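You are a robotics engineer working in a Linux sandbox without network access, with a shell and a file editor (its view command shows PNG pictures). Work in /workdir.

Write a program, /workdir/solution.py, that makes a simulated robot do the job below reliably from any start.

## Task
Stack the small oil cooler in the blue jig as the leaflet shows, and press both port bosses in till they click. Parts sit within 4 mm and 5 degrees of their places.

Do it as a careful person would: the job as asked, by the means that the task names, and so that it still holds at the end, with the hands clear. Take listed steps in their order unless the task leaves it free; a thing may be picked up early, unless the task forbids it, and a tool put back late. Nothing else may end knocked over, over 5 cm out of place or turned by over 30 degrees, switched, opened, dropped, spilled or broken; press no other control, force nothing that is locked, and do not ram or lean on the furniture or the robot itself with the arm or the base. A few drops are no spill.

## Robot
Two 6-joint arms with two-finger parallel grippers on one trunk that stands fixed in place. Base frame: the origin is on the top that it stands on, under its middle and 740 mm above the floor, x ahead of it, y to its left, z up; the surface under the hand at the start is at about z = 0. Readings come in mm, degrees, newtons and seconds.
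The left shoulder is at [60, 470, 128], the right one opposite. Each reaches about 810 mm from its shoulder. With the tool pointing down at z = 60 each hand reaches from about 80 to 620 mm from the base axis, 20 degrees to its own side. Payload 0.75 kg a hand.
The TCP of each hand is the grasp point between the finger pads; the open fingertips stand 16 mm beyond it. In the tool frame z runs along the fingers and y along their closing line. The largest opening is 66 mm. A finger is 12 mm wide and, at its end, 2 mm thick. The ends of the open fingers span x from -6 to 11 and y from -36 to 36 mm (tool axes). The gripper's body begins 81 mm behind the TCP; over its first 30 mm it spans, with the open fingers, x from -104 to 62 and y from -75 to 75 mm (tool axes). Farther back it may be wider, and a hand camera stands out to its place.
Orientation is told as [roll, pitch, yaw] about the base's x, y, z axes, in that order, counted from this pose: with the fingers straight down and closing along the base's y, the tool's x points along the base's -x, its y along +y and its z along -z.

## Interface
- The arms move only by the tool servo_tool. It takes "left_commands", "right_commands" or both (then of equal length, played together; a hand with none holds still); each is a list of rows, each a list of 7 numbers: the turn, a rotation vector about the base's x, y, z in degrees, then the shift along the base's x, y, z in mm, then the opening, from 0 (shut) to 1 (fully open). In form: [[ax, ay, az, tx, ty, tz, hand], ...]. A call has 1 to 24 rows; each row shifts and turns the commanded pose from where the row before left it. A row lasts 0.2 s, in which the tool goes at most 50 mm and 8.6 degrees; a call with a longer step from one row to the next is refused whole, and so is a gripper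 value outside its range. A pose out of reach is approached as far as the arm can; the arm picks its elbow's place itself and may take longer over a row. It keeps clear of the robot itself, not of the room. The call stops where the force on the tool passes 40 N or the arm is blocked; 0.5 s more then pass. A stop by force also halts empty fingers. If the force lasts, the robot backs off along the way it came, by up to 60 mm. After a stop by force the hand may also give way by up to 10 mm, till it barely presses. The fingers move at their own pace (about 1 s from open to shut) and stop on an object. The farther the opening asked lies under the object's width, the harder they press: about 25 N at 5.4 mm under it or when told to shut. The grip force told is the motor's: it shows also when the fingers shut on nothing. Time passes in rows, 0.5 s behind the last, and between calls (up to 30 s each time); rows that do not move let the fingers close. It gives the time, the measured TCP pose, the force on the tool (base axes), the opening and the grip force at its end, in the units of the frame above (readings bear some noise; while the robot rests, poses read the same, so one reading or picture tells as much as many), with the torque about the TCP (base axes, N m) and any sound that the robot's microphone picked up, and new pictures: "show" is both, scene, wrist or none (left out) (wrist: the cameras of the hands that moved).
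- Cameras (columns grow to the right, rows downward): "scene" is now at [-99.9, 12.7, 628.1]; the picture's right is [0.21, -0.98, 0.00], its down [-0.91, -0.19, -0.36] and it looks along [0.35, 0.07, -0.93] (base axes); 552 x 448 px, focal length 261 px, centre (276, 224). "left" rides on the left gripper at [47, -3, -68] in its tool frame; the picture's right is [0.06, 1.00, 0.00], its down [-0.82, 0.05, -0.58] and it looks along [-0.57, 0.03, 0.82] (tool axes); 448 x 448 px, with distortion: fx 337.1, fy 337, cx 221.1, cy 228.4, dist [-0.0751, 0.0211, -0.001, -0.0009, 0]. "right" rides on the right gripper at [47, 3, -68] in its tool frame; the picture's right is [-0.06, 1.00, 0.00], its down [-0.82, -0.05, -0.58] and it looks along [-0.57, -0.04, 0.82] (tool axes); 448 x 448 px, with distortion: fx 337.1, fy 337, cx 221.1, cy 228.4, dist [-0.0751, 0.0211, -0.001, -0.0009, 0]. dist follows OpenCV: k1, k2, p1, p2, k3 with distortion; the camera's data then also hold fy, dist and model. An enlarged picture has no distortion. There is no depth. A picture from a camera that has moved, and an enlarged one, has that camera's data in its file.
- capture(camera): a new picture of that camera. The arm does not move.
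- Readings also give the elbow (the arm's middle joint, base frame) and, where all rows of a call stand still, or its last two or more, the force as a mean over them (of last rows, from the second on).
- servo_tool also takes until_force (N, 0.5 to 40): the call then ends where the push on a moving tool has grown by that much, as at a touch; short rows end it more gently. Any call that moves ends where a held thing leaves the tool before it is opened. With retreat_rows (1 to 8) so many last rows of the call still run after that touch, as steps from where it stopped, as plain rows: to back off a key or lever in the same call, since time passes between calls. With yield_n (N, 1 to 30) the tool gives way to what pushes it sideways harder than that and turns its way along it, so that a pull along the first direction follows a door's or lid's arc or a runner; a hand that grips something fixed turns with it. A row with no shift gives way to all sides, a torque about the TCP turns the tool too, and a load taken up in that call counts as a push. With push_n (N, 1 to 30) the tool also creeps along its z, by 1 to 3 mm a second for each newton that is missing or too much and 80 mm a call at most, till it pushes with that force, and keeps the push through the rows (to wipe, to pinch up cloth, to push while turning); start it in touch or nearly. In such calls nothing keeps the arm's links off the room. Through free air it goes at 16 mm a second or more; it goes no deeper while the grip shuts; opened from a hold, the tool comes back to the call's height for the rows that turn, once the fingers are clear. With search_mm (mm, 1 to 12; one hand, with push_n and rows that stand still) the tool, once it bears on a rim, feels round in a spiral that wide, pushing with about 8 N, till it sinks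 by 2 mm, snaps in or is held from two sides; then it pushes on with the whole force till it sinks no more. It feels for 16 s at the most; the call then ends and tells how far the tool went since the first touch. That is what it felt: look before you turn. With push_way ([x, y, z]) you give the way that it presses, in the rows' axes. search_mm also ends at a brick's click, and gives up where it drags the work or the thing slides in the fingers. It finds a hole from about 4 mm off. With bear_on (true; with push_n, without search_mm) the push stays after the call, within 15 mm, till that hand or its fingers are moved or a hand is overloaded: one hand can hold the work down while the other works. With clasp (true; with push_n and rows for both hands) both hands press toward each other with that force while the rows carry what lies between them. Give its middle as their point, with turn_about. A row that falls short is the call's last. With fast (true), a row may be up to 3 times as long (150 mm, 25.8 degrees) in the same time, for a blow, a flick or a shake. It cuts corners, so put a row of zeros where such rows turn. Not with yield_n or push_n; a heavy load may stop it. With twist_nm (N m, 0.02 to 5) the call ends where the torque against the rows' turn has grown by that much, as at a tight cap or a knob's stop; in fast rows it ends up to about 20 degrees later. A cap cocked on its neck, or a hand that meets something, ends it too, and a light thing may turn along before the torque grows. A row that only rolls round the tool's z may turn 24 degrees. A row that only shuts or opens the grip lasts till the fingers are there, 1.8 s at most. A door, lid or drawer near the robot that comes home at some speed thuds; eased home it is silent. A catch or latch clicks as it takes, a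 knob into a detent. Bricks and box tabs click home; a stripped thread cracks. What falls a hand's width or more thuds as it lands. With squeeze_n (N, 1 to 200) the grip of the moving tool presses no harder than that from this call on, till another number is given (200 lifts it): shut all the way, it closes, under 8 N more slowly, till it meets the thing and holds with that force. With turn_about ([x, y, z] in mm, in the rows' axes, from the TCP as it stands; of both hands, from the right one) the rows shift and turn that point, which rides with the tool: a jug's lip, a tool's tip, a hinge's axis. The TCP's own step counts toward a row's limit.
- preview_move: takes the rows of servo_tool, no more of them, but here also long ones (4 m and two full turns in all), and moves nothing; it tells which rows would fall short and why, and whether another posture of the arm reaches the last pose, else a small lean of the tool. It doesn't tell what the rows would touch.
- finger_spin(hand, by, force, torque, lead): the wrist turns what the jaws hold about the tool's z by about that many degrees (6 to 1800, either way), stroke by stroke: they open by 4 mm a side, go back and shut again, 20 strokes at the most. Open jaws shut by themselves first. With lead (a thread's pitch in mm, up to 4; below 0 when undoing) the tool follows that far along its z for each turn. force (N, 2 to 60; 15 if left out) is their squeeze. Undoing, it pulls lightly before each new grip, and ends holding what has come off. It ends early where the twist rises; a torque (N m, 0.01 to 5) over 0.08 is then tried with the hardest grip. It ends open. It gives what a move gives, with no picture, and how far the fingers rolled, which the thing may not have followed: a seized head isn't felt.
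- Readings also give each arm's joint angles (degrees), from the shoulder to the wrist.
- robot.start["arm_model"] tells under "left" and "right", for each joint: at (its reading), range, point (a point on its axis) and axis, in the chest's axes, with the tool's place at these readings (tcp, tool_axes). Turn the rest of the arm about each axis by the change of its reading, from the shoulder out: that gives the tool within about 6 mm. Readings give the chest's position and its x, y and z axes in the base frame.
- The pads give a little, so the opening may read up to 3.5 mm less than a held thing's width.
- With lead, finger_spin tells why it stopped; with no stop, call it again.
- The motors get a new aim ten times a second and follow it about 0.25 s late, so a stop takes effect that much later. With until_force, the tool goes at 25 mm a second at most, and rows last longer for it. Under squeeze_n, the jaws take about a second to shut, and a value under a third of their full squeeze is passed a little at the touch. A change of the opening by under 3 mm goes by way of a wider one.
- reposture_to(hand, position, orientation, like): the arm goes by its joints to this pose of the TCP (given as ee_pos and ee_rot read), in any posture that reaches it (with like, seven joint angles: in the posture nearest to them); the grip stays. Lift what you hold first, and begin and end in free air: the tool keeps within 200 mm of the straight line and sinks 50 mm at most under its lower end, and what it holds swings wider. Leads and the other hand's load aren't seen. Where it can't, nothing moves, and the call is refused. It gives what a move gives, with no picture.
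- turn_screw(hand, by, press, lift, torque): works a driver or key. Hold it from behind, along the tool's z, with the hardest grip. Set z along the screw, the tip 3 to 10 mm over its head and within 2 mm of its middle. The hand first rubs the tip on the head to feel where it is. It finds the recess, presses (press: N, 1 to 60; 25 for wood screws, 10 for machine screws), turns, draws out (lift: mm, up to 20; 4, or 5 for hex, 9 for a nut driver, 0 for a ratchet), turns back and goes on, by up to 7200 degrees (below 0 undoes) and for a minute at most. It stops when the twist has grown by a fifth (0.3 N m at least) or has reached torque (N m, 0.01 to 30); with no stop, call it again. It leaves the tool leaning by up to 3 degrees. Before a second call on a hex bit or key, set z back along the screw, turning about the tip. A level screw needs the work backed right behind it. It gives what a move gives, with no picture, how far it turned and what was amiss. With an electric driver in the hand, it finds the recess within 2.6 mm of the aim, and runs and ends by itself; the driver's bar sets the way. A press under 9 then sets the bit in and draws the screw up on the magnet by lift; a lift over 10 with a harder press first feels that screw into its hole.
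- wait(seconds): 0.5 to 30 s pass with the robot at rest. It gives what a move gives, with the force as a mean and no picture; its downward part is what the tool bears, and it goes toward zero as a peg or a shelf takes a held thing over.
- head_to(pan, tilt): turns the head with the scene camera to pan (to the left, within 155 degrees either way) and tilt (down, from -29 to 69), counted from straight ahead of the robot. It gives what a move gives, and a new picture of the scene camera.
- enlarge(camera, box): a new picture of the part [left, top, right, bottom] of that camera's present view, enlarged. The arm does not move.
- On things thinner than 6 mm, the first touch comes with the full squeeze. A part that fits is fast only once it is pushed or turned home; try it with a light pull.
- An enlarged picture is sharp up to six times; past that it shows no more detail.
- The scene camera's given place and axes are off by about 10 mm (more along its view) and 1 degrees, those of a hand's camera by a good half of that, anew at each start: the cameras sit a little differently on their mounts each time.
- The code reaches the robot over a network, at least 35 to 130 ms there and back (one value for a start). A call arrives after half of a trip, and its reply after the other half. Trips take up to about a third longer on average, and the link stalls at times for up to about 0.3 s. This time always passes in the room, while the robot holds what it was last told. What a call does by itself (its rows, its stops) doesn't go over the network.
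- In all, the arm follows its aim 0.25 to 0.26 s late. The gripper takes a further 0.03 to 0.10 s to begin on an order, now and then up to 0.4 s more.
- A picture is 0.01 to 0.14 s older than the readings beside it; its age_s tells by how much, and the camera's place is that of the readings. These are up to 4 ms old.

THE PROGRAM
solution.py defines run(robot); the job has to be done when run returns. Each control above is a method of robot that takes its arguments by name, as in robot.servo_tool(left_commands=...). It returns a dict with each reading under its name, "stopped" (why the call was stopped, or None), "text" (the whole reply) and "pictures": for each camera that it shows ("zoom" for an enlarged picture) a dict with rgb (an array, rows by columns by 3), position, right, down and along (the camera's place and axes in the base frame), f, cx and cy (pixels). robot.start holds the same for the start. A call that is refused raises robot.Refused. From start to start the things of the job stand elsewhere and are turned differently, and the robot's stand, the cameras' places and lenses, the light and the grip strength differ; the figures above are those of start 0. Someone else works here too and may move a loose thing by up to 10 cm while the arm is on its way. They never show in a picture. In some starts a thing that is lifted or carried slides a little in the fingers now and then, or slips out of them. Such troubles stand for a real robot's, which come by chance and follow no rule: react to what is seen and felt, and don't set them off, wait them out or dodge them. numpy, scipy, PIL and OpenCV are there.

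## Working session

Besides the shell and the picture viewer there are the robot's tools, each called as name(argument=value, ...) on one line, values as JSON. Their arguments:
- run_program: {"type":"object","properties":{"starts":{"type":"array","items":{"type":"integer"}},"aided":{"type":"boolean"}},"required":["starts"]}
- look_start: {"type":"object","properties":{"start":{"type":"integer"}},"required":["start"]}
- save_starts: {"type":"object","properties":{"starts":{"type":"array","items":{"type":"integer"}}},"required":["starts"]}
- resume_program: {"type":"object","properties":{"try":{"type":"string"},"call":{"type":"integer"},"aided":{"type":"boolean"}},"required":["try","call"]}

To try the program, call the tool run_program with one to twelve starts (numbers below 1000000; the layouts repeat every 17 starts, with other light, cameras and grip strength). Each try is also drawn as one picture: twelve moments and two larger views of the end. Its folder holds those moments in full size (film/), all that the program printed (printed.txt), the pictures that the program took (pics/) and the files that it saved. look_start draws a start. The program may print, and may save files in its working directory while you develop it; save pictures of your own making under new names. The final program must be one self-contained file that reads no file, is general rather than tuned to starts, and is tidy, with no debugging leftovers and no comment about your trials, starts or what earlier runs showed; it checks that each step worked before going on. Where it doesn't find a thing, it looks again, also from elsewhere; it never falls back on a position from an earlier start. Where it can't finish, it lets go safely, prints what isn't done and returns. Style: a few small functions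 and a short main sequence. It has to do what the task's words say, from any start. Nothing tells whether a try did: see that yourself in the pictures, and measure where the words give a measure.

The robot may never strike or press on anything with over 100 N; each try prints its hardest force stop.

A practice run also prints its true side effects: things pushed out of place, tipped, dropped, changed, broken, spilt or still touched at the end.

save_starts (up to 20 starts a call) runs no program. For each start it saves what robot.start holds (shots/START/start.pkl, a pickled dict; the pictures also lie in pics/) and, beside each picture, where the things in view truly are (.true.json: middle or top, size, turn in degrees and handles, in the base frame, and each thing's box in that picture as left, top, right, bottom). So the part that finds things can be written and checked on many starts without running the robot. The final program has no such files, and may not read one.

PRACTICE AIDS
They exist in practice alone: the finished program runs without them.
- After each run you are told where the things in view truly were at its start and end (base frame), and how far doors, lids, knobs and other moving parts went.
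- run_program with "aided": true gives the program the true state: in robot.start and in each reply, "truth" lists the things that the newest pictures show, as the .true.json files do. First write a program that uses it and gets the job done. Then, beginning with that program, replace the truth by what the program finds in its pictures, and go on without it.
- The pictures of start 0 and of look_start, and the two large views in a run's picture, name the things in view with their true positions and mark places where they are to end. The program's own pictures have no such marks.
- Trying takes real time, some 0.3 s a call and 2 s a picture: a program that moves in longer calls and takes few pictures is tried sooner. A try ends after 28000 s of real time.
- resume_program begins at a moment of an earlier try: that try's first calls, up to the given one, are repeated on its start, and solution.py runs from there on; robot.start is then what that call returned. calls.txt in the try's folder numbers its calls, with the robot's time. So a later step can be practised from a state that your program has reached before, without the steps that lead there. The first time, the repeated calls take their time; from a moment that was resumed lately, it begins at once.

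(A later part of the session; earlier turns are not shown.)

```bash
cd /workdir && cat src/a_geom.py src/d_arm.py src/e_find.py src/f_hand.py
```

```text
import copy
import itertools
from collections import namedtuple

import cv2
import numpy as np
from scipy.spatial.transform import Rotation

cv2.setNumThreads(1)
DEG = np.pi / 180


# ---------------------------------------------------------------- poses (4 x 4, mm)

def pose(x=0.0, y=0.0, z=0.0, rx=0.0, ry=0.0, rz=0.0):
    """A shift and a rotation vector in degrees, as a matrix."""
    m = np.eye(4)
    m[:3, :3] = cv2.Rodrigues(np.array([rx, ry, rz], float) * DEG)[0]
    m[:3, 3] = x, y, z
    return m


def twist(m):
    """The six numbers that pose() takes."""
    return np.r_[m[:3, 3], Rotation.from_matrix(m[:3, :3]).as_rotvec(degrees=True)]


def inv(m):
    out = np.eye(4)
    out[:3, :3] = m[:3, :3].T
    out[:3, 3] = -m[:3, :3].T @ m[:3, 3]
    return out


def apply(m, points):
    return np.asarray(points, float) @ m[:3, :3].T + m[:3, 3]


def yaw_of(m):
    return np.arctan2(m[1, 0], m[0, 0]) / DEG


def frame(position, *axes):
    m = np.eye(4)
    m[:3, :3] = Rotation.from_matrix(np.column_stack(axes)).as_matrix()
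    m[:3, 3] = position
    return m


def cloud(xs, ys, zs):
    return np.array(list(itertools.product(xs, ys, zs)), float)


def raised(m, height):
    return pose(z=height) @ m


def backed(tool, height, slant):
    """A tool's pose at a height over another: straight up or, with slant, back along its fingers."""
    return pose(*-height * slant * tool[:2, 2], height) @ tool


def unit(v):
    return v / np.maximum(np.linalg.norm(v, axis=-1, keepdims=True), 1e-9)


# ---------------------------------------------------------------- an arm with soft, sticky joints

JOINTS = [0, 1, 3, 4, 5, 6]
FULL_GAP = 66.0
DOWN = np.diag([-1.0, 1, -1, 1])
BAND = np.array([0.13, 1.05, 0.35, 0.14, 0.22, 0.17])       # degrees that friction holds each joint back
SCATTER = np.array([0.04, 0.1, 0.1, 0.07, 0.1, 0.1])        # degrees by which a small step of each joint may miss


class Trouble(Exception):
    """A step that did not work out."""


def between(a, b, share):
    """The pose part of the way from a to b, on a straight line."""
    step = share * offset(a, b)
    m = pose(0, 0, 0, *step[3:]) @ a
    m[:3, 3] = a[:3, 3] + step[:3]
    return m


def offset(a, b):
    """The shift and the turn, in the base's axes, that take pose a to pose b."""
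    return np.r_[b[:3, 3] - a[:3, 3], twist(b @ inv(a))[3:]]


class Arm:
    """Moves the true tool, which lies off the read one by a shift and by a bias of the wrist's joints."""

    def __init__(self, robot, side):
        self.robot, self.side = robot, side
        model = robot.start["arm_model"][side]
        chest = frame(robot.start["chest position"], *robot.start["chest axes"])
        self.zero, self.limits = np.array(model["at"])[JOINTS], np.array(model["range"])[JOINTS].T
        self.points = apply(chest, model["point"])[JOINTS]
        self.axes = unit(np.array(model["axis"])[JOINTS] @ chest[:3, :3].T)
        self.home = chest @ frame(model["tcp"], *model["tool_axes"])
        self.shift, self.bias, self.opening, self.sounds = np.zeros(3), np.zeros(6), FULL_GAP, ""
        self.friction = np.c_[np.zeros(6), BAND]
        self.doubt = np.array([np.diag([0.3, 0.12 * band]) ** 2 for band in BAND])
        self.note(robot.start)
        self.aim = self.forward(self.joints)[0]

    def forward(self, joints):
        """The read pose of the tool, and its shift and turn per degree of each joint."""
        m, axes, points = np.eye(4), [], []
        for axis, point, angle in zip(self.axes, self.points, joints - self.zero):
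            axes.append(m[:3, :3] @ axis)
            points.append(apply(m, point))
            turn = pose(0, 0, 0, *(angle * axis))
            turn[:3, 3] = point - turn[:3, :3] @ point
            m = m @ turn
        m = m @ self.home
        return m, np.vstack([np.cross(axes, m[:3, 3] - points).T * DEG, np.transpose(axes)])

    def inverse(self, target, joints):
        for _ in range(20):
            m, jacobian = self.forward(joints)
            step = np.linalg.solve(jacobian, offset(m, target))
            joints = joints + step * min(1, 25 / max(abs(step).max(), 1e-9))
            if abs(step).max() < 0.02:
                return joints
        raise Trouble(f"the {self.side} arm does not reach")

    def tool_at(self, joints):
        return pose(*self.shift) @ self.forward(joints + self.bias)[0]

    def joints_for(self, target, near=None):
        """The read joint angles that put the true tool at a pose, with the elbow up."""
        if near is None:
            wrist = apply(target, (0, 0, -200)) - self.points[0]
            heading, sense = np.arctan2(wrist[1], wrist[0]) / DEG, np.sign(self.axes[0, 2])
            near = np.array([sense * heading, 0, 80, 0, 90, sense * (heading - yaw_of(target @ DOWN))])
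            return (self.joints_for(target, near) + 180) % 360 - 180
        return self.inverse(pose(*-self.shift) @ target, near + self.bias) - self.bias

    @property
    def tool(self):
        return self.tool_at(self.joints)

    def correct(self, seen, truth):
        """Learns that something fixed to the hand, or seen by it, is at truth and not at seen."""
        wanted = truth @ inv(seen) @ self.tool
        for _ in range(3):
            m, jacobian = self.forward(self.joints + self.bias)
            self.bias = self.bias + np.r_[0, 0, 0, np.linalg.solve(jacobian[3:, 3:], offset(m, wanted)[3:])]
        self.shift = self.shift + offset(self.tool, wanted)[:3]

    def note(self, reply):
        read = pose(*reply[self.side + "_ee_pos"])
        read[:3, :3] = Rotation.from_euler("xyz", reply[self.side + "_ee_rot"], degrees=True).as_matrix()
        self.reply, self.gap = reply, reply[self.side + "_finger_gap"]
        self.joints = self.inverse(read @ DOWN, np.array(reply[self.side + "_joint angles"])[JOINTS])

    def row(self, step):
        return [*map(float, np.roll(step, 3)), float(self.opening / FULL_GAP)]

    def play(self, aims, **options):
        """Sends the motors through these aims; tells whether they ran to the end."""
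        rows = []
        for aim in aims:
            step = offset(self.aim, aim)
            parts = int(max(np.linalg.norm(step[:3]) / 49, np.linalg.norm(step[3:]) / 8.5)) + 1
            rows += [self.row(step / parts)] * parts
            self.aim = aim
        for i in range(0, len(rows), 24):
            self.note(self.robot.servo_tool(**{self.side + "_commands": rows[i:i + 24]}, **options))
            self.sounds += str(self.reply.get("heard", ""))
            if self.reply["stopped"] or "out of reach" in self.reply["text"]:
                self.aim = self.forward(self.joints)[0]
                self.doubt[:, 0, 0] += 0.5
                return False
        return True

    def drive(self, track, free=True):
        """Runs through joint angles, each joint led by its friction, and takes most of the lead off at the end."""
        sag, band = self.friction.T
        before, aims, way, travel = self.joints, [], np.zeros(6), 0
        for joints in track:
            step = joints - before
            turned = np.where(abs(step) > 0.004, np.sign(step), way)
            if not aims and turned[:3].any():
                aims.append(before + sag + band * turned)
            way, before, travel = turned, joints, travel + abs(step).max()
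            aims.append(joints + sag + band * way)
        aims += [aims[-1], before + sag + 0.4 * band * way]
        if not self.play([self.forward(aim)[0] for aim in aims]):
            raise Trouble(f"the {self.side} arm did not get there: {self.reply['stopped'] or 'out of reach'}")
        if free:
            self.learn(before - self.joints, way, travel)

    def learn(self, lag, way, travel):
        """Updates each moved joint's sag and friction from how far it fell short."""
        self.doubt[:, 0, 0] += (SCATTER * min(0.8 + 0.1 * travel, 4)) ** 2
        for j in np.flatnonzero(way):
            row = np.array([1, way[j]])
            gain = self.doubt[j] @ row / (row @ self.doubt[j] @ row + SCATTER[j] ** 2)
            self.friction[j] += gain * np.clip(lag[j], -1, 1)
            self.doubt[j] += np.diag([0, (0.01 * BAND[j]) ** 2]) - np.outer(gain, row @ self.doubt[j])

    def straight(self, target, speed, joints=None):
        """The joint angles, a row apart, along a straight line to a true pose; speed is in mm/s."""
        track = [self.joints if joints is None else joints]
        start = self.tool_at(track[0])
        step = offset(start, target)
        rows = int(5 * max(np.linalg.norm(step[:3]), 5 * np.linalg.norm(step[3:])) / speed) + 1
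        for share in np.linspace(0, 1, rows + 1)[1:]:
            track.append(self.joints_for(between(start, target, share), track[-1]))
        return track[1:]

    def follow(self, track, free=True):
        """Drives along a track, easing into its end."""
        last = track[-1] - (track[-2] if len(track) > 1 else self.joints)
        if abs(last).max() > 0.7:
            track = track[:-1] + [track[-1] - share * last for share in (0.35, 0.1, 0)]
        self.drive(track, free)

    def move(self, target, speed=120, free=True):
        self.follow(self.straight(target, speed), free)

    def approach(self, target, speed, free=True):
        """Moves toward a possible touch; close to its base, where the arm is stiff, it goes slower."""
        reach = np.linalg.norm((self.tool[:3, 3] - self.points[0])[:2])
        self.move(target, min(speed, reach ** 2 / 1300), free)

    def settle(self, target, point=(0, 0, 0), allowed=(0.6, 0.6, 1.5, 0.7, 0.7, 0.7), tries=6):
        """Nudges the fewest joints till a point of the tool is within the allowed shift and turn of its place."""
        for _ in range(tries):
            tool, jacobian = self.tool, self.forward(self.joints + self.bias)[1]
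            error = offset(tool @ pose(*point), target @ pose(*point)) / allowed
            if abs(error).max() < 1:
                break
            jacobian[:3] += np.cross(jacobian[3:].T * DEG, tool[:3, :3] @ point).T
            jacobian /= np.array(allowed)[:, None]
            steps = [used * (np.linalg.pinv(jacobian * used) @ error) for used in itertools.product((0, 1), repeat=6)]
            self.drive([self.joints + min(steps, key=lambda step: np.sum((error - jacobian @ step) ** 2)
                                          + np.sum((jacobian * SCATTER * (step != 0)) ** 2))])

    def grip(self, opening):
        self.opening = opening
        self.play([self.aim])


# ---------------------------------------------------------------- finding things

def level(m, z=0.0):
    return pose(m[0, 3], m[1, 3], z, rz=yaw_of(m))


def locate(shape, guess, views, span, turn, solids=(), spread=(3, 1, 1), cell=1.5, count=2, lifts=(0,)):
    """The best fit (share, pose) of a shape within span (mm) and turn (degrees) of a guess."""
    z = shape.edges[:, 2].mean()
    reach = np.hypot(*abs(shape.edges[:, :2]).max(0))
    step = min(8, 1.5 * cell / reach / DEG)
    turns = step * np.arange(-round(turn / step), round(turn / step) + 1) if len(shape.turns) > 1 else [0]
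    fits = []
    for lift in lifts:
        start = pose(z=lift) @ guess
        plan = Plan(views, start[:2, 3], span + reach + np.ptp(shape.edges[:, 2]) + 5, start[2, 3] + z, cell, solids)
        fits += plan.search(shape.edges, start, span, turns, shape.solids, count, 6)

    def worth(found):
        return found[0] - 0.006 * max(0, np.linalg.norm((found[1] - guess)[:2, 3]) - 25)

    return max((refine(shape.edges, start, views, solids, shape.solids, (9, 9, *spread, 4), blur=1.6 * cell)[1::-1]
                for _, start in sorted(fits, key=worth, reverse=True)[:count + 1]), key=worth)


def scan(shape, views, solids):
    """The likeliest places (share, pose) of a shape anywhere on the table."""
    low = shape.edges[shape.edges[:, 2] < 56]
    reach, found, starts = np.hypot(*shape.size[:2]) / 2, [], []
    for middle in itertools.product((300, 560) if shape is LEAFLET else (40, 300), (-390, -130, 130, 390)):
        plan = Plan(views, middle, 160 + reach, low[:, 2].mean(), 3 if reach > 50 else 1.5, solids)
        found += plan.search(low, pose(*middle), 135, shape.turns, shape.solids, 3, 25)
    for _, m in sorted(found, key=lambda fit: -fit[0]):
        if all(np.linalg.norm(m[:3, 3] - other[:3, 3]) > 22 for other in starts):
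            starts.append(m)
    fits = [locate(shape, m, views, 22, 4, solids, (8, 1.5, 1.5), count=1) for m in starts[:7]]
    seen = [len(views[-1].sight(moved(m, shape.edges), solids)[0]) / len(shape.edges) for _, m in fits]
    return [(share * min(1, part / 0.4), m) for (share, m), part in zip(fits, seen)]


def is_tipped(m):
    return m[2, 2] < 0.9


def thinned(edges, flat):
    """Leaves out the samples that crowd on others where they show."""
    kept = []
    for i, point in enumerate(flat):
        if (np.linalg.norm(flat[kept] - point, axis=1) > 1.6).all():
            kept.append(i)
    return edges[kept]


def locate_boss(view, middle, stance, solids, turns=(0,)):
    """The best fit (share, level pose under it) of a boss in a stance, within 35 mm of a point."""
    plan, own = Plan([view], middle, 70, 14, 1.0, solids), [s @ inv(stance) for s in BOSS.solids]

    def outline(m):
        edges = moved(stance, BOSS.outline(apply(inv(m @ stance), plan.eye)))
        edges = edges[~hidden(edges[:, :3], apply(inv(m), plan.eye), own)]
        return thinned(edges, plan.onto(apply(m, edges[:, :3])))

    def weight(m):
        """Less for a boss that is partly hidden, or that is no greyer than what is around it."""
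        inside, around = apply(m @ stance, RING + cloud(*[(-5, 0, 5)] * 3)), apply(m, circle(0, 0, 14, 26)[:, :3])
        seen = len(view.sight(moved(m, outline(m)), solids)[0]) / len(outline(m))
        return seen * (1 if view.tint(inside) < 0.7 * view.tint(around) else 0.6)

    starts = [start for m in (pose(*middle[:2], rz=turn) for turn in turns)
              for start in plan.search(outline(m), m, 35, [0], own, 1 if len(turns) > 1 else 8, 6)]
    starts = sorted(starts, key=lambda start: -start[0] * weight(start[1]))[:4]
    fits = [refine(outline(m), m, [view], solids, own, (4, 4, 6, 1, 1, 8)) for _, m in starts]
    return max(((share * weight(m), m) for m, share, _ in fits), key=lambda found: found[0])


def overlap(shape, m, other, n):
    """Whether the middle strip of one footprint runs into another footprint."""
    strip = np.outer(np.linspace(-0.25, 0.25, 7), (shape.size[0], 0, 0))
    return (abs(apply(inv(level(n)) @ level(m), strip)[:, :2]) < other.size[:2] / 2).all(1).any()


# ---------------------------------------------------------------- a hand with its camera

TIP, PAD = np.array([3.0, 0, 16]), np.array([3.0, 0, 11])
BODY = np.vstack([cloud((-20, -7, 7, 20), np.linspace(-76, 76, 9), (-68, -100)),                # rail
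                  cloud((30, 40, 51, 62), (-9, 9), (-72, -84, -95)),                            # camera
                  cloud(np.linspace(-108, -50, 6), (-23, 0, 23), (-85, -110, -135)),            # housing opposite it
                  cloud((-35, 0, 35), (-35, 0, 35), np.linspace(-120, -240, 7))])               # wrist


def finger_edges(gap):
    """The fingers' outline as their camera sees it, in the tool's axes."""
    edges = []
    for s in (-1, 1):
        near, outer, far = np.array([(8, s * gap / 2, 16), (8, s * (gap / 2 + 1.5), 16), (-1.9, s * gap / 2, 16)])
        edges += [line(outer, outer + (5.15, s * 11.7, -26), (0, s, 1), DARK, 1.5),
                  line(far, far + (-9.45, s * 2.65, -26), (-1, 0, 0), DARK, 1.5), line(near, far, (0, 0, 1), DARK, 1)]
    return np.vstack(edges)


def finger_solids(gap):
    return [np.array([[0, 0, 1, -16.5], [0, 0, -1, -70], [1, 0, 0.3, -13.3], [-1, 0, 0.4, -8.9],
                      [0, -s, 0, gap / 2 - 0.3], [0, s, 0.5, -gap / 2 - 10]]) for s in (-1, 1)]


def body_solids(gap):
    return ([block(HERE, 46, 156, -102, -66), block(pose(50), 26, 22, -97, -70), block(pose(-64), 92, 50, -137, -83),
             block(HERE, 72, 72, -260, -100)] + [block(pose(y=s * (gap / 2 + 13)), 62, 24, -66, -33) for s in (-1, 1)])


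def finger_points(gap):
    g = gap / 2
    return np.vstack([cloud((-2, 8), (-g - 2, g + 2), [16]), cloud((-12, 0, 14), (-g - 14, -g - 2, g + 2, g + 14), [-10]),
                      cloud((-30, -15, 0, 15, 30), (-g - 23, -g - 3, g + 3, g + 23), (-35, -55))])


class Hand(Arm):
    """An arm with its camera's pose in the tool (eye) and the thing that it holds, at the pose hold in the tool."""

    def __init__(self, robot, side, wall):
        super().__init__(robot, side)
        self.lens, self.wall = View(robot.start["pictures"][side]), wall
        self.eye = inv(self.tool) @ self.lens.camera
        self.thing, self.hold, self.place, self.fixes, self.parked = None, None, None, {}, False

    @property
    def load(self):
        """The pose of the held thing."""
        return self.tool @ self.hold

    def grips(self, thing):
        return abs(self.gap - thing.shape.size[1] + 1) < 4

    def lens_at(self, tool):
        """The camera as it would be aimed from a pose of the tool."""
        self.lens.camera = tool @ self.eye
        return self.lens

    def view(self, points=None):
        """A picture of the hand's camera, enlarged to some points if these are given."""
        lens = self.lens_at(self.tool)
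        if points is None:
            return View(self.robot.capture(camera=self.side)["pictures"][self.side], lens.camera)
        return View(self.robot.enlarge(camera=self.side, box=lens.box(points))["pictures"]["zoom"], lens.camera)

    def solids(self, whole=False):
        """The fingers, or the whole gripper, as things that hide others."""
        gap, back = self.gap + (2 if self.thing else 0), inv(self.tool)
        return [s @ back for s in finger_solids(gap) + (body_solids(gap) if whole else [])]

    def find_fingers(self):
        """Measures where the camera sits on the gripper, from the open fingers in its picture."""
        view, edges = self.view(), finger_edges(self.gap)
        view.camera = self.eye
        fits = [refine(edges, pose(*start), [view], spread=(8, 8, 8, 0.3, 0.3, 0.3), prior=HERE, blur=3)
                for start in cloud((-6, 0, 6), (-6, 0, 6), (-6, 6))]
        m, share, _ = max(fits, key=lambda found: found[1])
        if share > 0.75:
            self.eye = inv(m) @ self.eye
        return share > 0.75

    def work_at(self, place):
        """Takes up the corrections and the sag that were last found at this place; tells whether there are any."""
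        self.place = place
        if place in self.fixes:
            self.shift, self.bias, self.friction[:, 0] = self.fixes[place]
        return place in self.fixes

    def correct(self, seen, truth):
        super().correct(seen, truth)
        self.fixes[self.place] = self.shift, self.bias, self.friction[:, 0].copy()

    def outside(self):
        """Points on the gripper and on what it holds, in the tool's axes."""
        if not self.thing:
            return np.vstack([BODY, finger_points(self.opening)])
        return np.vstack([BODY, finger_points(self.gap), apply(self.hold, self.thing.shape.corners)])
```

```bash
cd /workdir && cat src/g_bench.py src/h_plan.py src/x_dbg.py src/x_side.py; cat dg.sh
```

```text
# ---------------------------------------------------------------- the bench as the head camera sees it

BASES = np.array([(60, -470), (60, 470)])
FEET = [block(pose(*base), a, a, 0, z) for base in BASES for a, z in ((190, 12), (130, 160))]
ROBOT = FEET + [block(HERE, 60, 60, 0, 900), block(HERE, 105, 105, 0, 30)]


class Thing:
    """A part with its last known pose; one that stands in a rack or in the jig keeps its pose within that."""

    def __init__(self, name, shape, local=None, rack=None):
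        self.name, self.shape, self.local, self.rack = name, shape, local, rack
        self.home = rack, local     # where it was taken from
        self.spot = np.zeros(3)     # where it was last
        self.tried = []             # the ways of taking it that have not got it anywhere

    @property
    def pose(self):
        return self.rack.pose @ self.local if self.rack else self.local

    def lay(self, m, rack=None):
        self.local, self.rack = inv(rack.pose) @ m if rack else m, rack
        self.spot = self.spot if m is None else m[:3, 3]

    def solids(self):
        return [s @ inv(self.pose) for s in self.shape.solids]

    def outline(self, view):
        return moved(self.pose, self.shape.outline(apply(inv(self.pose), view.camera[:3, 3])))


class Bench:
    def __init__(self, robot):
        self.robot, self.levelling = robot, HERE
        self.jig, self.leaflet = Thing("jig", JIG), Thing("leaflet", LEAFLET)
        self.wall = Thing("wall", WALL, pose(330, BASES[0, 1] - 150))       # taken to be close by till it is seen
        self.tank, self.header, self.cover = Thing("lower tank", TANK), Thing("header plate", HEADER), Thing("upper tank", COVER)
        self.bosses = [Thing(f"boss {i}", BOSS) for i in (1, 2)]
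        self.racks = [Thing("tube rack", TUBE_RACK), Thing("fin rack", FIN_RACK)]
        self.tubes, self.plates, self.fins = (
            [Thing(f"{name} {i + 1}", shape, pose(x, 0, RACK_FLOOR), rack) for i, x in enumerate(places)]
            for name, shape, places, rack in (("tube", TUBE, RACK_TUBES, self.racks[0]),
                                              ("side plate", PLATE, RACK_PLATES, self.racks[0]),
                                              ("fin strip", FIN, RACK_FINS, self.racks[1])))
        self.loose = [self.tank, self.header, self.cover, *self.bosses]
        self.things = [self.jig, self.wall, self.leaflet, *self.loose, *self.racks, *self.tubes, *self.plates, *self.fins]
        self.whole = None

    def known(self, but=()):
        """The things that stand at a known place, without some and what stands in those."""
        return [t for t in self.things if (t.rack or t).local is not None and t not in but and t.rack not in but]

    def solids(self, *but):
        return [s for t in self.known(but) for s in t.solids()]

    def group(self, thing):
        """A thing and what stands in it."""
        return [thing] + [t for t in self.things if t.rack is thing]

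    def outline(self, thing):
        """The shape of a thing together with what stands in it."""
        items = [(t.shape, t.local) for t in self.group(thing)[1:]]
        return joined(thing.shape, items) if items else thing.shape

    def fit_group(self, thing, view, solids, about, spread):
        """Fits a thing with all in it, as moving with the pose about; gives what fit gives."""
        group = self.group(thing)
        edges = moved(inv(about), np.vstack([t.outline(view) for t in group]))
        return fit(edges, about, view, solids + self.solids(thing), [s @ about for t in group for s in t.solids()], spread)

    def levelled(self, picture):
        view = View(picture)
        view.camera = self.levelling @ view.camera
        return view

    def zoom(self, points):
        return self.levelled(self.robot.enlarge(camera="scene", box=self.whole.box(points))["pictures"]["zoom"])

    def zoom_on(self, shape, m, margin=15):
        return self.zoom(apply(m, shape.corners + margin * np.sign(shape.corners - (0, 0, 1))))

    def overview(self):
        self.whole = self.levelled(self.robot.head_to(pan=0, tilt=69)["pictures"]["scene"])
        return [self.zoom(cloud((-110, 440), ys, [20])) for ys in ((-20, 490), (-490, 20))] + [self.whole]

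    def find(self, things, views, solids=()):
        """Looks for the things all over the table; the best fits take their places first. Gives those not found."""
        shapes, solids = {thing: self.outline(thing) for thing in things}, [*solids, *FEET, *self.solids(*things)]
        fits, eye = {shape: scan(shape, views, solids) for shape in set(shapes.values())}, views[0].camera[:3, 3]
        for thing in things:
            thing.lay(None)
        for share, m, thing in sorted([(*fit, t) for t in things for fit in fits[shapes[t]]],
                                      key=lambda fit: (-fit[0], np.linalg.norm(fit[1][:3, 3] - fit[2].spot))):
            if thing.local is None and share > (0.45 if thing in self.racks else 0.68) and not any(
                    overlap(thing.shape, m, t.shape, t.pose) or overlap(t.shape, t.pose, thing.shape, m)
                    for t in self.known([self.wall])):
                thing.lay(on_table(m, thing.shape.edges[:, 2].mean(), eye))
        return [thing for thing in things if thing.local is None]

    def find_stance(self, boss, view, solids=()):
        """Finds how a boss rests where it has been seen, or else anywhere around where it was last."""
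        shifts = [0] if boss.local is not None else cloud((-70, 0, 70), (-70, 0, 70), [0])
        solids = [*solids, *FEET, *self.solids(boss)]
        fits = [(*locate_boss(view, boss.spot + shift, stance, solids, range(0, 360, 12 if abs(stance[2, 2]) < 0.9 else 360)), stance)
                for shift in shifts for stance in STANCES]
        note('stances', np.round(np.reshape([f[0] for f in fits], (-1, 4)).max(0) * 100))
        share, m, stance = max(fits, key=lambda fit: fit[0])
        if share > 0.56:
            boss.lay(on_table(m, 14, view.camera[:3, 3]) @ stance)

    def shows(self, thing):
        """Whether the head camera sees a part where it is taken to be; gives the pose that it sees, or None."""
        shape, m = thing.shape, thing.pose
        view = self.zoom_on(shape, m)
        seen, share, _ = fit(shape.outline(apply(inv(m), view.camera[:3, 3])), m, view, self.solids(thing), shape.solids,
                             (2.5, 2.5, 0.5, 0.5, 1, 1))
        return seen if shape.shows(m, view, share) else None

    def find_wall(self, view):
        """The wall on the right stands where the table ends."""
        (score, m), = Plan([view], (330, -720), 330, 0, 3).search(WALL.edges, pose(330, -770), (3, 170), range(-6, 7), count=1)
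        if score > 0.25:
            self.wall.lay(m)

    def survey(self):
        """Finds the jig, levels the camera by it, and finds all else; gives what is missing."""
        views = self.overview()
        share, m = max(scan(JIG, views, []), key=lambda fit: fit[0])
        if share < 0.6:
            raise Trouble("the jig is nowhere to be seen")
        close = self.zoom(apply(m, JIG.corners * 1.1))
        m = refine(JIG.edges, m, [close], own=JIG.solids, spread=(20, 20, 20, 1, 1, 5), prior=level(m, m[2, 3]))[0]
        change = level(m) @ inv(m)
        self.levelling = change @ self.levelling
        for view in views:
            view.camera = change @ view.camera
        self.jig.lay(level(m))
        self.find_wall(self.whole)
        return [thing for group in ([self.leaflet], self.loose, self.racks) for thing in self.find(group, views)]


def on_table(m, z, eye):
    """Slides a fitted pose along the line of sight to its point at height z, down onto the table."""
    point = apply(m, (0, 0, z))
    return pose(*(eye + (point - eye) * (z - eye[2]) / (point[2] - eye[2]))[:2], rz=yaw_of(m))


# ---------------------------------------------------------------- choosing grasps and routes

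# Where the pads may take each part, (along its length, height); the first is the best.
GRIPS = {TANK: [(0, 17), (-22, 17), (22, 17)], HEADER: [(0, 9), (-22, 9), (22, 9)], COVER: [(0, 18), (-18, 18), (18, 18)],
         BOSS: [(0, 17)], TUBE: [(0, 76), (0, 91), (0, 106)], PLATE: [(0, 76), (0, 91), (0, 106)], FIN: [(0, 73)],
         TURNED_FIN: [(0, 73)], LYING[TANK]: [(0, 44)], LYING[COVER]: [(0, 37)]}
PITCHES, LEANS = (0, 10, 20, 30, 40, -10, -20), (0, -5, 5)
TIPPED_PITCHES = -115, -90, -70, -55, -40, -35, -20, 20, 35, 45, 50, 55, 70, 90, 115
MARGINS = (14, 0), (7, 60), (2, 120)       # room to the edge of the arm's reach, and what it costs to have no more
UPPER_ARM = 300.0

# A part, the hand and the grasp for it, the hand's pitch and its lean as it grips, the part's turn in its seat,
# and a height from which it can come down there.
Way = namedtuple("Way", "thing hand grasp pitch lean turn height")
# One way to hold a part at a place: the part's turn, the hand's lean, and the postures above the place and at it.
Station = namedtuple("Station", "cost turn lean high low")


def clearance(points, obstacles):
    planes = np.array(obstacles)
    return (planes[..., :3] @ points.T + planes[..., 3:]).max(1).min()


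def leeway(hand, joints):
    """Degrees to the nearest joint limit; a stretched elbow, a straight wrist and the wall count as limits."""
    heading, lean = np.sign(hand.axes[0, 2]) * joints[0], joints[1]
    top = apply(pose(*hand.points[1], rz=heading) @ pose(ry=lean), [(0, 0, UPPER_ARM)])
    return min((joints - hand.limits[0]).min(), (hand.limits[1] - joints).min(), joints[2] - 32, joints[4] - 15,
               (clearance(top, hand.wall.solids()) - 22) / 4)


def posture(hand, tool):
    """The joint angles for a pose, or None where it is not well in reach."""
    try:
        joints = hand.joints_for(tool)
    except Trouble:
        return None
    return joints if leeway(hand, joints) > 6 else None


def sweep(stops, step):
    """Postures at even steps from the first of some through the others."""
    return [q for a, b in zip(stops, stops[1:])
            for q in np.linspace(a, b, int(abs((b - a) / (1, 1, 1.3, 1.8, 1.8, 1.8)).max() / step) + 2)[1:]]


def robot_allows(hand, aims):
    """Asks the robot whether it would go through these read poses without meeting itself."""
    rows = [hand.row(offset(a, b)) for a, b in zip([hand.aim] + aims, aims)]
    return "would fall short" not in hand.robot.preview_move(**{hand.side + "_commands": rows})["text"]


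def back_off(hand):
    """Steps up and away from the edge of what the robot allows."""
    for shift in sorted(cloud(range(-30, 31, 15), range(-30, 31, 15), [25]), key=np.linalg.norm):
        aim = pose(*shift) @ hand.aim
        if robot_allows(hand, [aim] + [pose(*around) @ aim for around in cloud(*[(-11, 11)] * 3)]):
            hand.play([aim])
            return


def above(hand, joints):
    """A posture higher up, and farther from the shoulder if it has to be; as a list of one or none."""
    tool = hand.tool_at(joints)
    outward = unit((tool[:3, 3] - hand.points[0]) * (1, 1, 0))
    found = [posture(hand, pose(*shift * outward[:2], 80) @ tool) for shift in (0, 40, 80, -40)]
    return [q for q in found if q is not None][:1]


def folded(joints):
    """The posture, on the same heading, in which the arm swings over the work and past the trunk."""
    return np.array([joints[0], -11, 93, 0, 96, joints[5]])


def routes(bench, hand, start, goal):
    """Ways from one posture to another, those first that keep arm, hand and load clear of everything."""
    middles = [], [folded(start)], [folded(goal)], [folded((start + goal) / 2)], [folded(start), folded(goal)]
    vias = [sum(parts, []) for parts in itertools.product(([], above(hand, start)), middles, ([], above(hand, goal)))]
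    points, obstacles = hand.outside(), ROBOT + bench.solids()

    def cost(stops):
        track = sweep(stops, 3)
        room = np.array([min(clearance(apply(hand.tool_at(q), points), obstacles), 3 * leeway(hand, q)) for q in track])
        return 0.15 * len(track) + 2 * (14 - room.min()).clip(0) + 0.1 * (30 - room).clip(0).sum()

    return sorted([[start, *via, goal] for via in vias], key=cost)


def travel(bench, hand, tool):
    """Takes the hand through free air to a pose."""
    hand.parked = False
    for stops in routes(bench, hand, hand.joints, hand.joints_for(tool)):
        track = sweep(stops, 4.0)
        if robot_allows(hand, [hand.forward(q)[0] for q in track[::-1][::len(track) // 20 + 1][::-1]]):
            return hand.follow([hand.joints + 0.4 * (track[0] - hand.joints)] + track)
    raise Trouble(f"the {hand.side} arm has no way there")


def opening_for(shape):
    return min(FULL_GAP, shape.size[1] + 18)


def lift_for(thing):
    """How far a part is lifted before it is carried off."""
    return 139.0 if thing.rack else 65.0


def blindness(hand, shape, place, grasp, edges, solids):
    """From 0 to 1, how little of some edges the hand's camera sees past a part that it holds at a place."""
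    own = [s @ inv(place @ grasp) for s in finger_solids(shape.size[1])] + [s @ inv(place) for s in shape.solids]
    return max(0, 1 - len(hand.lens_at(place @ grasp).sight(edges, own + solids)[0]) / 100)


def stations(hand, shape, place, grasp, rise, obstacles, leans=(0,), slant=False):
    """The stations for a part in a grasp at a place, the best first."""
    found, fingers = [], finger_points(opening_for(shape))
    for turn, lean in itertools.product(range(0, 360, shape.symmetry), leans):
        tool = place @ pose(rz=turn) @ grasp @ leaning(lean)
        body = min(clearance(apply(tool, BODY), obstacles), clearance(apply(tool, BODY), ROBOT) + 7,
                   apply(tool, BODY)[:, 2].min() - 8)
        tips = clearance(apply(tool, fingers), ROBOT + obstacles)
        low = posture(hand, tool) if body > 7 and tips > 2 and apply(tool, fingers)[:, 2].min() > 0 else None
        high = posture(hand, backed(tool, rise, slant)) if low is not None else None
        if high is not None:
            tight = max(0, 20 - min(leeway(hand, low), leeway(hand, high))) + max(0, low[2] - 145)
            cost = max(0, 25 - body) + 2 * max(0, 12 - tips) + tight + abs(low[5]) / 30 + 3 * abs(lean)
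            found.append(Station(cost, turn, lean, high, low))
    return sorted(found)


def leaning(angle):
    """A sideways lean of the tool about its pads; a part that is gripped so straightens up between them."""
    return pose(*PAD, rx=angle) @ pose(*-PAD)


def reachable(hand, high, low, margin):
    """Whether the robot would take the hand to a station, with some margin to all sides."""
    shifts = margin * np.array([(1, 0), (0, 1), (-1, 0), (0, -1)])
    around = [posture(hand, pose(*shift, -margin / 3) @ hand.tool_at(low)) for shift in shifts]
    if any(q is None for q in around):
        return False
    aims = [hand.forward(q)[0] for q in sweep([hand.joints, folded(hand.joints), folded(high), high], 30)[-16:]]
    return robot_allows(hand, aims + [pose(*shift) @ aims[-1] for shift in shifts] + [hand.forward(q)[0] for q in around])


def choose(bench, hands, things, seat, entry):
    """Picks one of some like parts, and the hand and the grasp by which it gets to a seat; None if there is no way.

    A seat with no entry is a spot on the table, for which awkward grasps will do as well.
    """
    shape, near = things[0].shape, [t for t in bench.group(bench.jig) if t not in things]
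    height = max([t.pose[2, 3] + t.shape.size[2] for t in near] + [seat[2, 3]]) + 18
    grips, pitches, leans = GRIPS[shape], PITCHES, LEANS
    if not entry:
        grips = grips + [(x, grips[0][1]) for x in (-42, 42, -62, 62) if shape is not BOSS]
        height, pitches, leans = seat[2, 3] + lift_for(things[0]), pitches + (50, -30), leans + (-12, 12)
        pitches = TIPPED_PITCHES if is_tipped(things[0].pose) else pitches
    flips = [pose(*RING, ry=180) @ pose(*-RING) if things[0].pose[2, 2] < -0.9 else HERE] + [pose(rz=180)] * (shape.symmetry > 180)
    marks, solids, ways = moved(bench.jig.pose, bench.outline(bench.jig).edges), bench.solids(*things), []
    for hand, flip, pitch, (rank, (x, z)) in itertools.product(hands, flips, pitches, enumerate(grips)):
        grasp = flip @ pose(x, 0, z, ry=-pitch) @ DOWN @ pose(*-PAD)
        hand.work_at(bench.jig)
        ends = stations(hand, shape, seat, grasp, height - seat[2, 3], solids)
        if entry:
            ends = sorted(end._replace(cost=end.cost + 45 * blindness(
                hand, shape, seat @ pose(z=entry + 4, rz=end.turn), grasp, marks, solids)) for end in ends)
        for thing in things if ends else []:
            hand.work_at(thing.rack or thing)
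            starts = stations(hand, shape, thing.pose, grasp, lift_for(thing), bench.solids(thing), leans, not thing.rack)
            failures = sum((way.hand is hand) * (0.5 + (way.pitch == pitch)) for way in thing.tried)
            cost = abs(pitch - 4) * 0.6 + 4 * rank + 5 * hand.parked + 5 * failures ** 2
            ways += [(cost + a.cost + b.cost + risk, margin, a, b, Way(thing, hand, grasp, pitch, a.lean, b.turn, height))
                     for a in starts[:8] for b in ends[:4] for margin, risk in MARGINS]
    verdicts = {}
    for _, margin, start, end, way in sorted(ways, key=lambda way: way[0]):
        for station in end, start:
            if (id(station), margin) not in verdicts:
                verdicts[id(station), margin] = reachable(way.hand, station.high, station.low, margin)
            if not verdicts[id(station), margin]:
                break
        else:
            way.thing.local = way.thing.local @ pose(rz=start.turn)
            return way
    return None

# ---- development only
import sys,os,pickle,time,traceback,io; sys.path.insert(0,'/workdir')
from explib import Log
np.set_printoptions(precision=1,suppress=True,linewidth=200)
_log=open('log.txt','w'); _n=[0]; _rb=[None]
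def note(*a):
    print(len(_rb[0].log)-1 if _rb[0] else '',*a,file=_log,flush=True)
def dbg(hand,tag,want=None):
    r=hand.reply; s=hand.side
    note(tag,'t',r['time'],'gap',hand.gap,'F',r[s+'_wrist_force'],*(() if want is None else ('err',twist(inv(want)@hand.load))),'fix',hand.shift,hand.bias[3:],hand.sounds)
os.makedirs('fits',exist_ok=True); os.makedirs('state',exist_ok=True)
_refine,_locate,_scan,_fit=refine,locate,scan,fit; _depth=[0]
def _save(kind,edges,guess,m,share,views,solids,own,extra,sd=''):
    _n[0]+=1; v=views[0]; who=sys._getframe(2).f_code.co_name
    note(f'  fit{_n[0]:03d}',who,round(share,2),twist(inv(guess)@m),sd)
    pickle.dump(dict(kind=kind,who=who,edges=np.float32(edges),guess=guess,m=m,share=share,solids=np.float32(solids),own=own,extra=extra,png=cv2.imencode('.jpg',v.rgb,[cv2.IMWRITE_JPEG_QUALITY,98,cv2.IMWRITE_JPEG_SAMPLING_FACTOR,cv2.IMWRITE_JPEG_SAMPLING_FACTOR_444])[1],camera=v.camera,focal=v.focal,centre=v.centre,dist=v.dist),open(f'fits/{_n[0]:03d}.pkl','wb'))
def refine(edges,guess,views,solids=(),own=(),*a,**k):
    r=_refine(edges,guess,views,solids,own,*a,**k)
    if not _depth[0] and sys._getframe(1).f_code.co_name not in('<listcomp>','<genexpr>','find_fingers','locate_boss'): _save('refine',edges,guess,r[0],r[1],views,solids,own,(a,k))
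    return r
def fit(edges,guess,view,solids,own,spread):
    _depth[0]+=1; r=_fit(edges,guess,view,solids,own,spread); _depth[0]-=1
    if not _depth[0]: _save('fit',edges,guess,r[0],r[1],[view],solids,own,spread,np.sqrt(np.diag(r[2])))
    return r
def locate(shape,guess,views,span,turn,solids=(),*a,**k):
    _depth[0]+=1; r=_locate(shape,guess,views,span,turn,solids,*a,**k); _depth[0]-=1
    if not _depth[0]: _save('locate',shape.edges,guess,r[1],r[0],views,solids,shape.solids,(span,turn,a,k))
    return r
def scan(*a,**k):
    _depth[0]+=1; r=_scan(*a,**k); _depth[0]-=1; note('scan',a[0].size,[round(float(s),2) for s in np.sort([s for s,m in r])[::-1][:3]]); return r
def _named(): return {k:v for k,v in globals().items() if isinstance(v,Shape) or k in('Bench','Hand','Thing','View','Way')}
class _P(pickle.Pickler):
    def persistent_id(s,o):
        if o is _rb[0]: return 'robot'
        if isinstance(o,(Shape,type)):
            for k,v in s.names.items():
                if v is o: return k
class _U(pickle.Unpickler):
    def persistent_load(s,k): return _rb[0] if k=='robot' else globals()[k]
def checkpoint(bench,hands,tag):
    bench.whole.lab=bench.whole.slopes=None
    p=_P(open(f'state/{tag}.pkl','wb')); p.names=_named(); p.dump((bench,hands)); note('checkpoint',tag)
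def restore(run,tag): return _U(open(f'/workdir/runs/{run}/state/{tag}.pkl','rb')).load()
_run=run
def run(robot):
    _rb[0]=rb=Log(robot); rb.note=note; t=time.process_time()
    try: _run(rb)
    except Exception: note(traceback.format_exc()); print(traceback.format_exc()[-300:])
    note('cpu',round(time.process_time()-t)); rb.save()

def tumble(bench, hands, thing):
    keep = GRIPS[COVER]; GRIPS[COVER] = [(0, 27)]
    try:
        stances = [pose(rz=yaw_of(thing.pose) + turn) @ pose(rx=55) @ pose(y=23.5) for turn in range(0, 360, 45)]
        note('== TUMBLE', move_aside(bench, hands, thing, lambda: True, stances))
    finally: GRIPS[COVER] = keep

def assemble(bench, hands):
    persist(bench, hands, get_bearings)
    persist(bench, hands, fit_in, Step([bench.header], bench.jig, pose(z=JIG_FLOOR), 14))
    for i in range(2):
        persist(bench, hands, tumble, bench.cover)
        persist(bench, hands, recover)
    persist(bench, hands, fit_in, Step([bench.cover], bench.header, pose(z=HEADER_FLOOR), 6))
    note('ALL DONE')
#!/bin/bash
# dg.sh run : one line per part
python3 /workdir/dg.py "$@"
```

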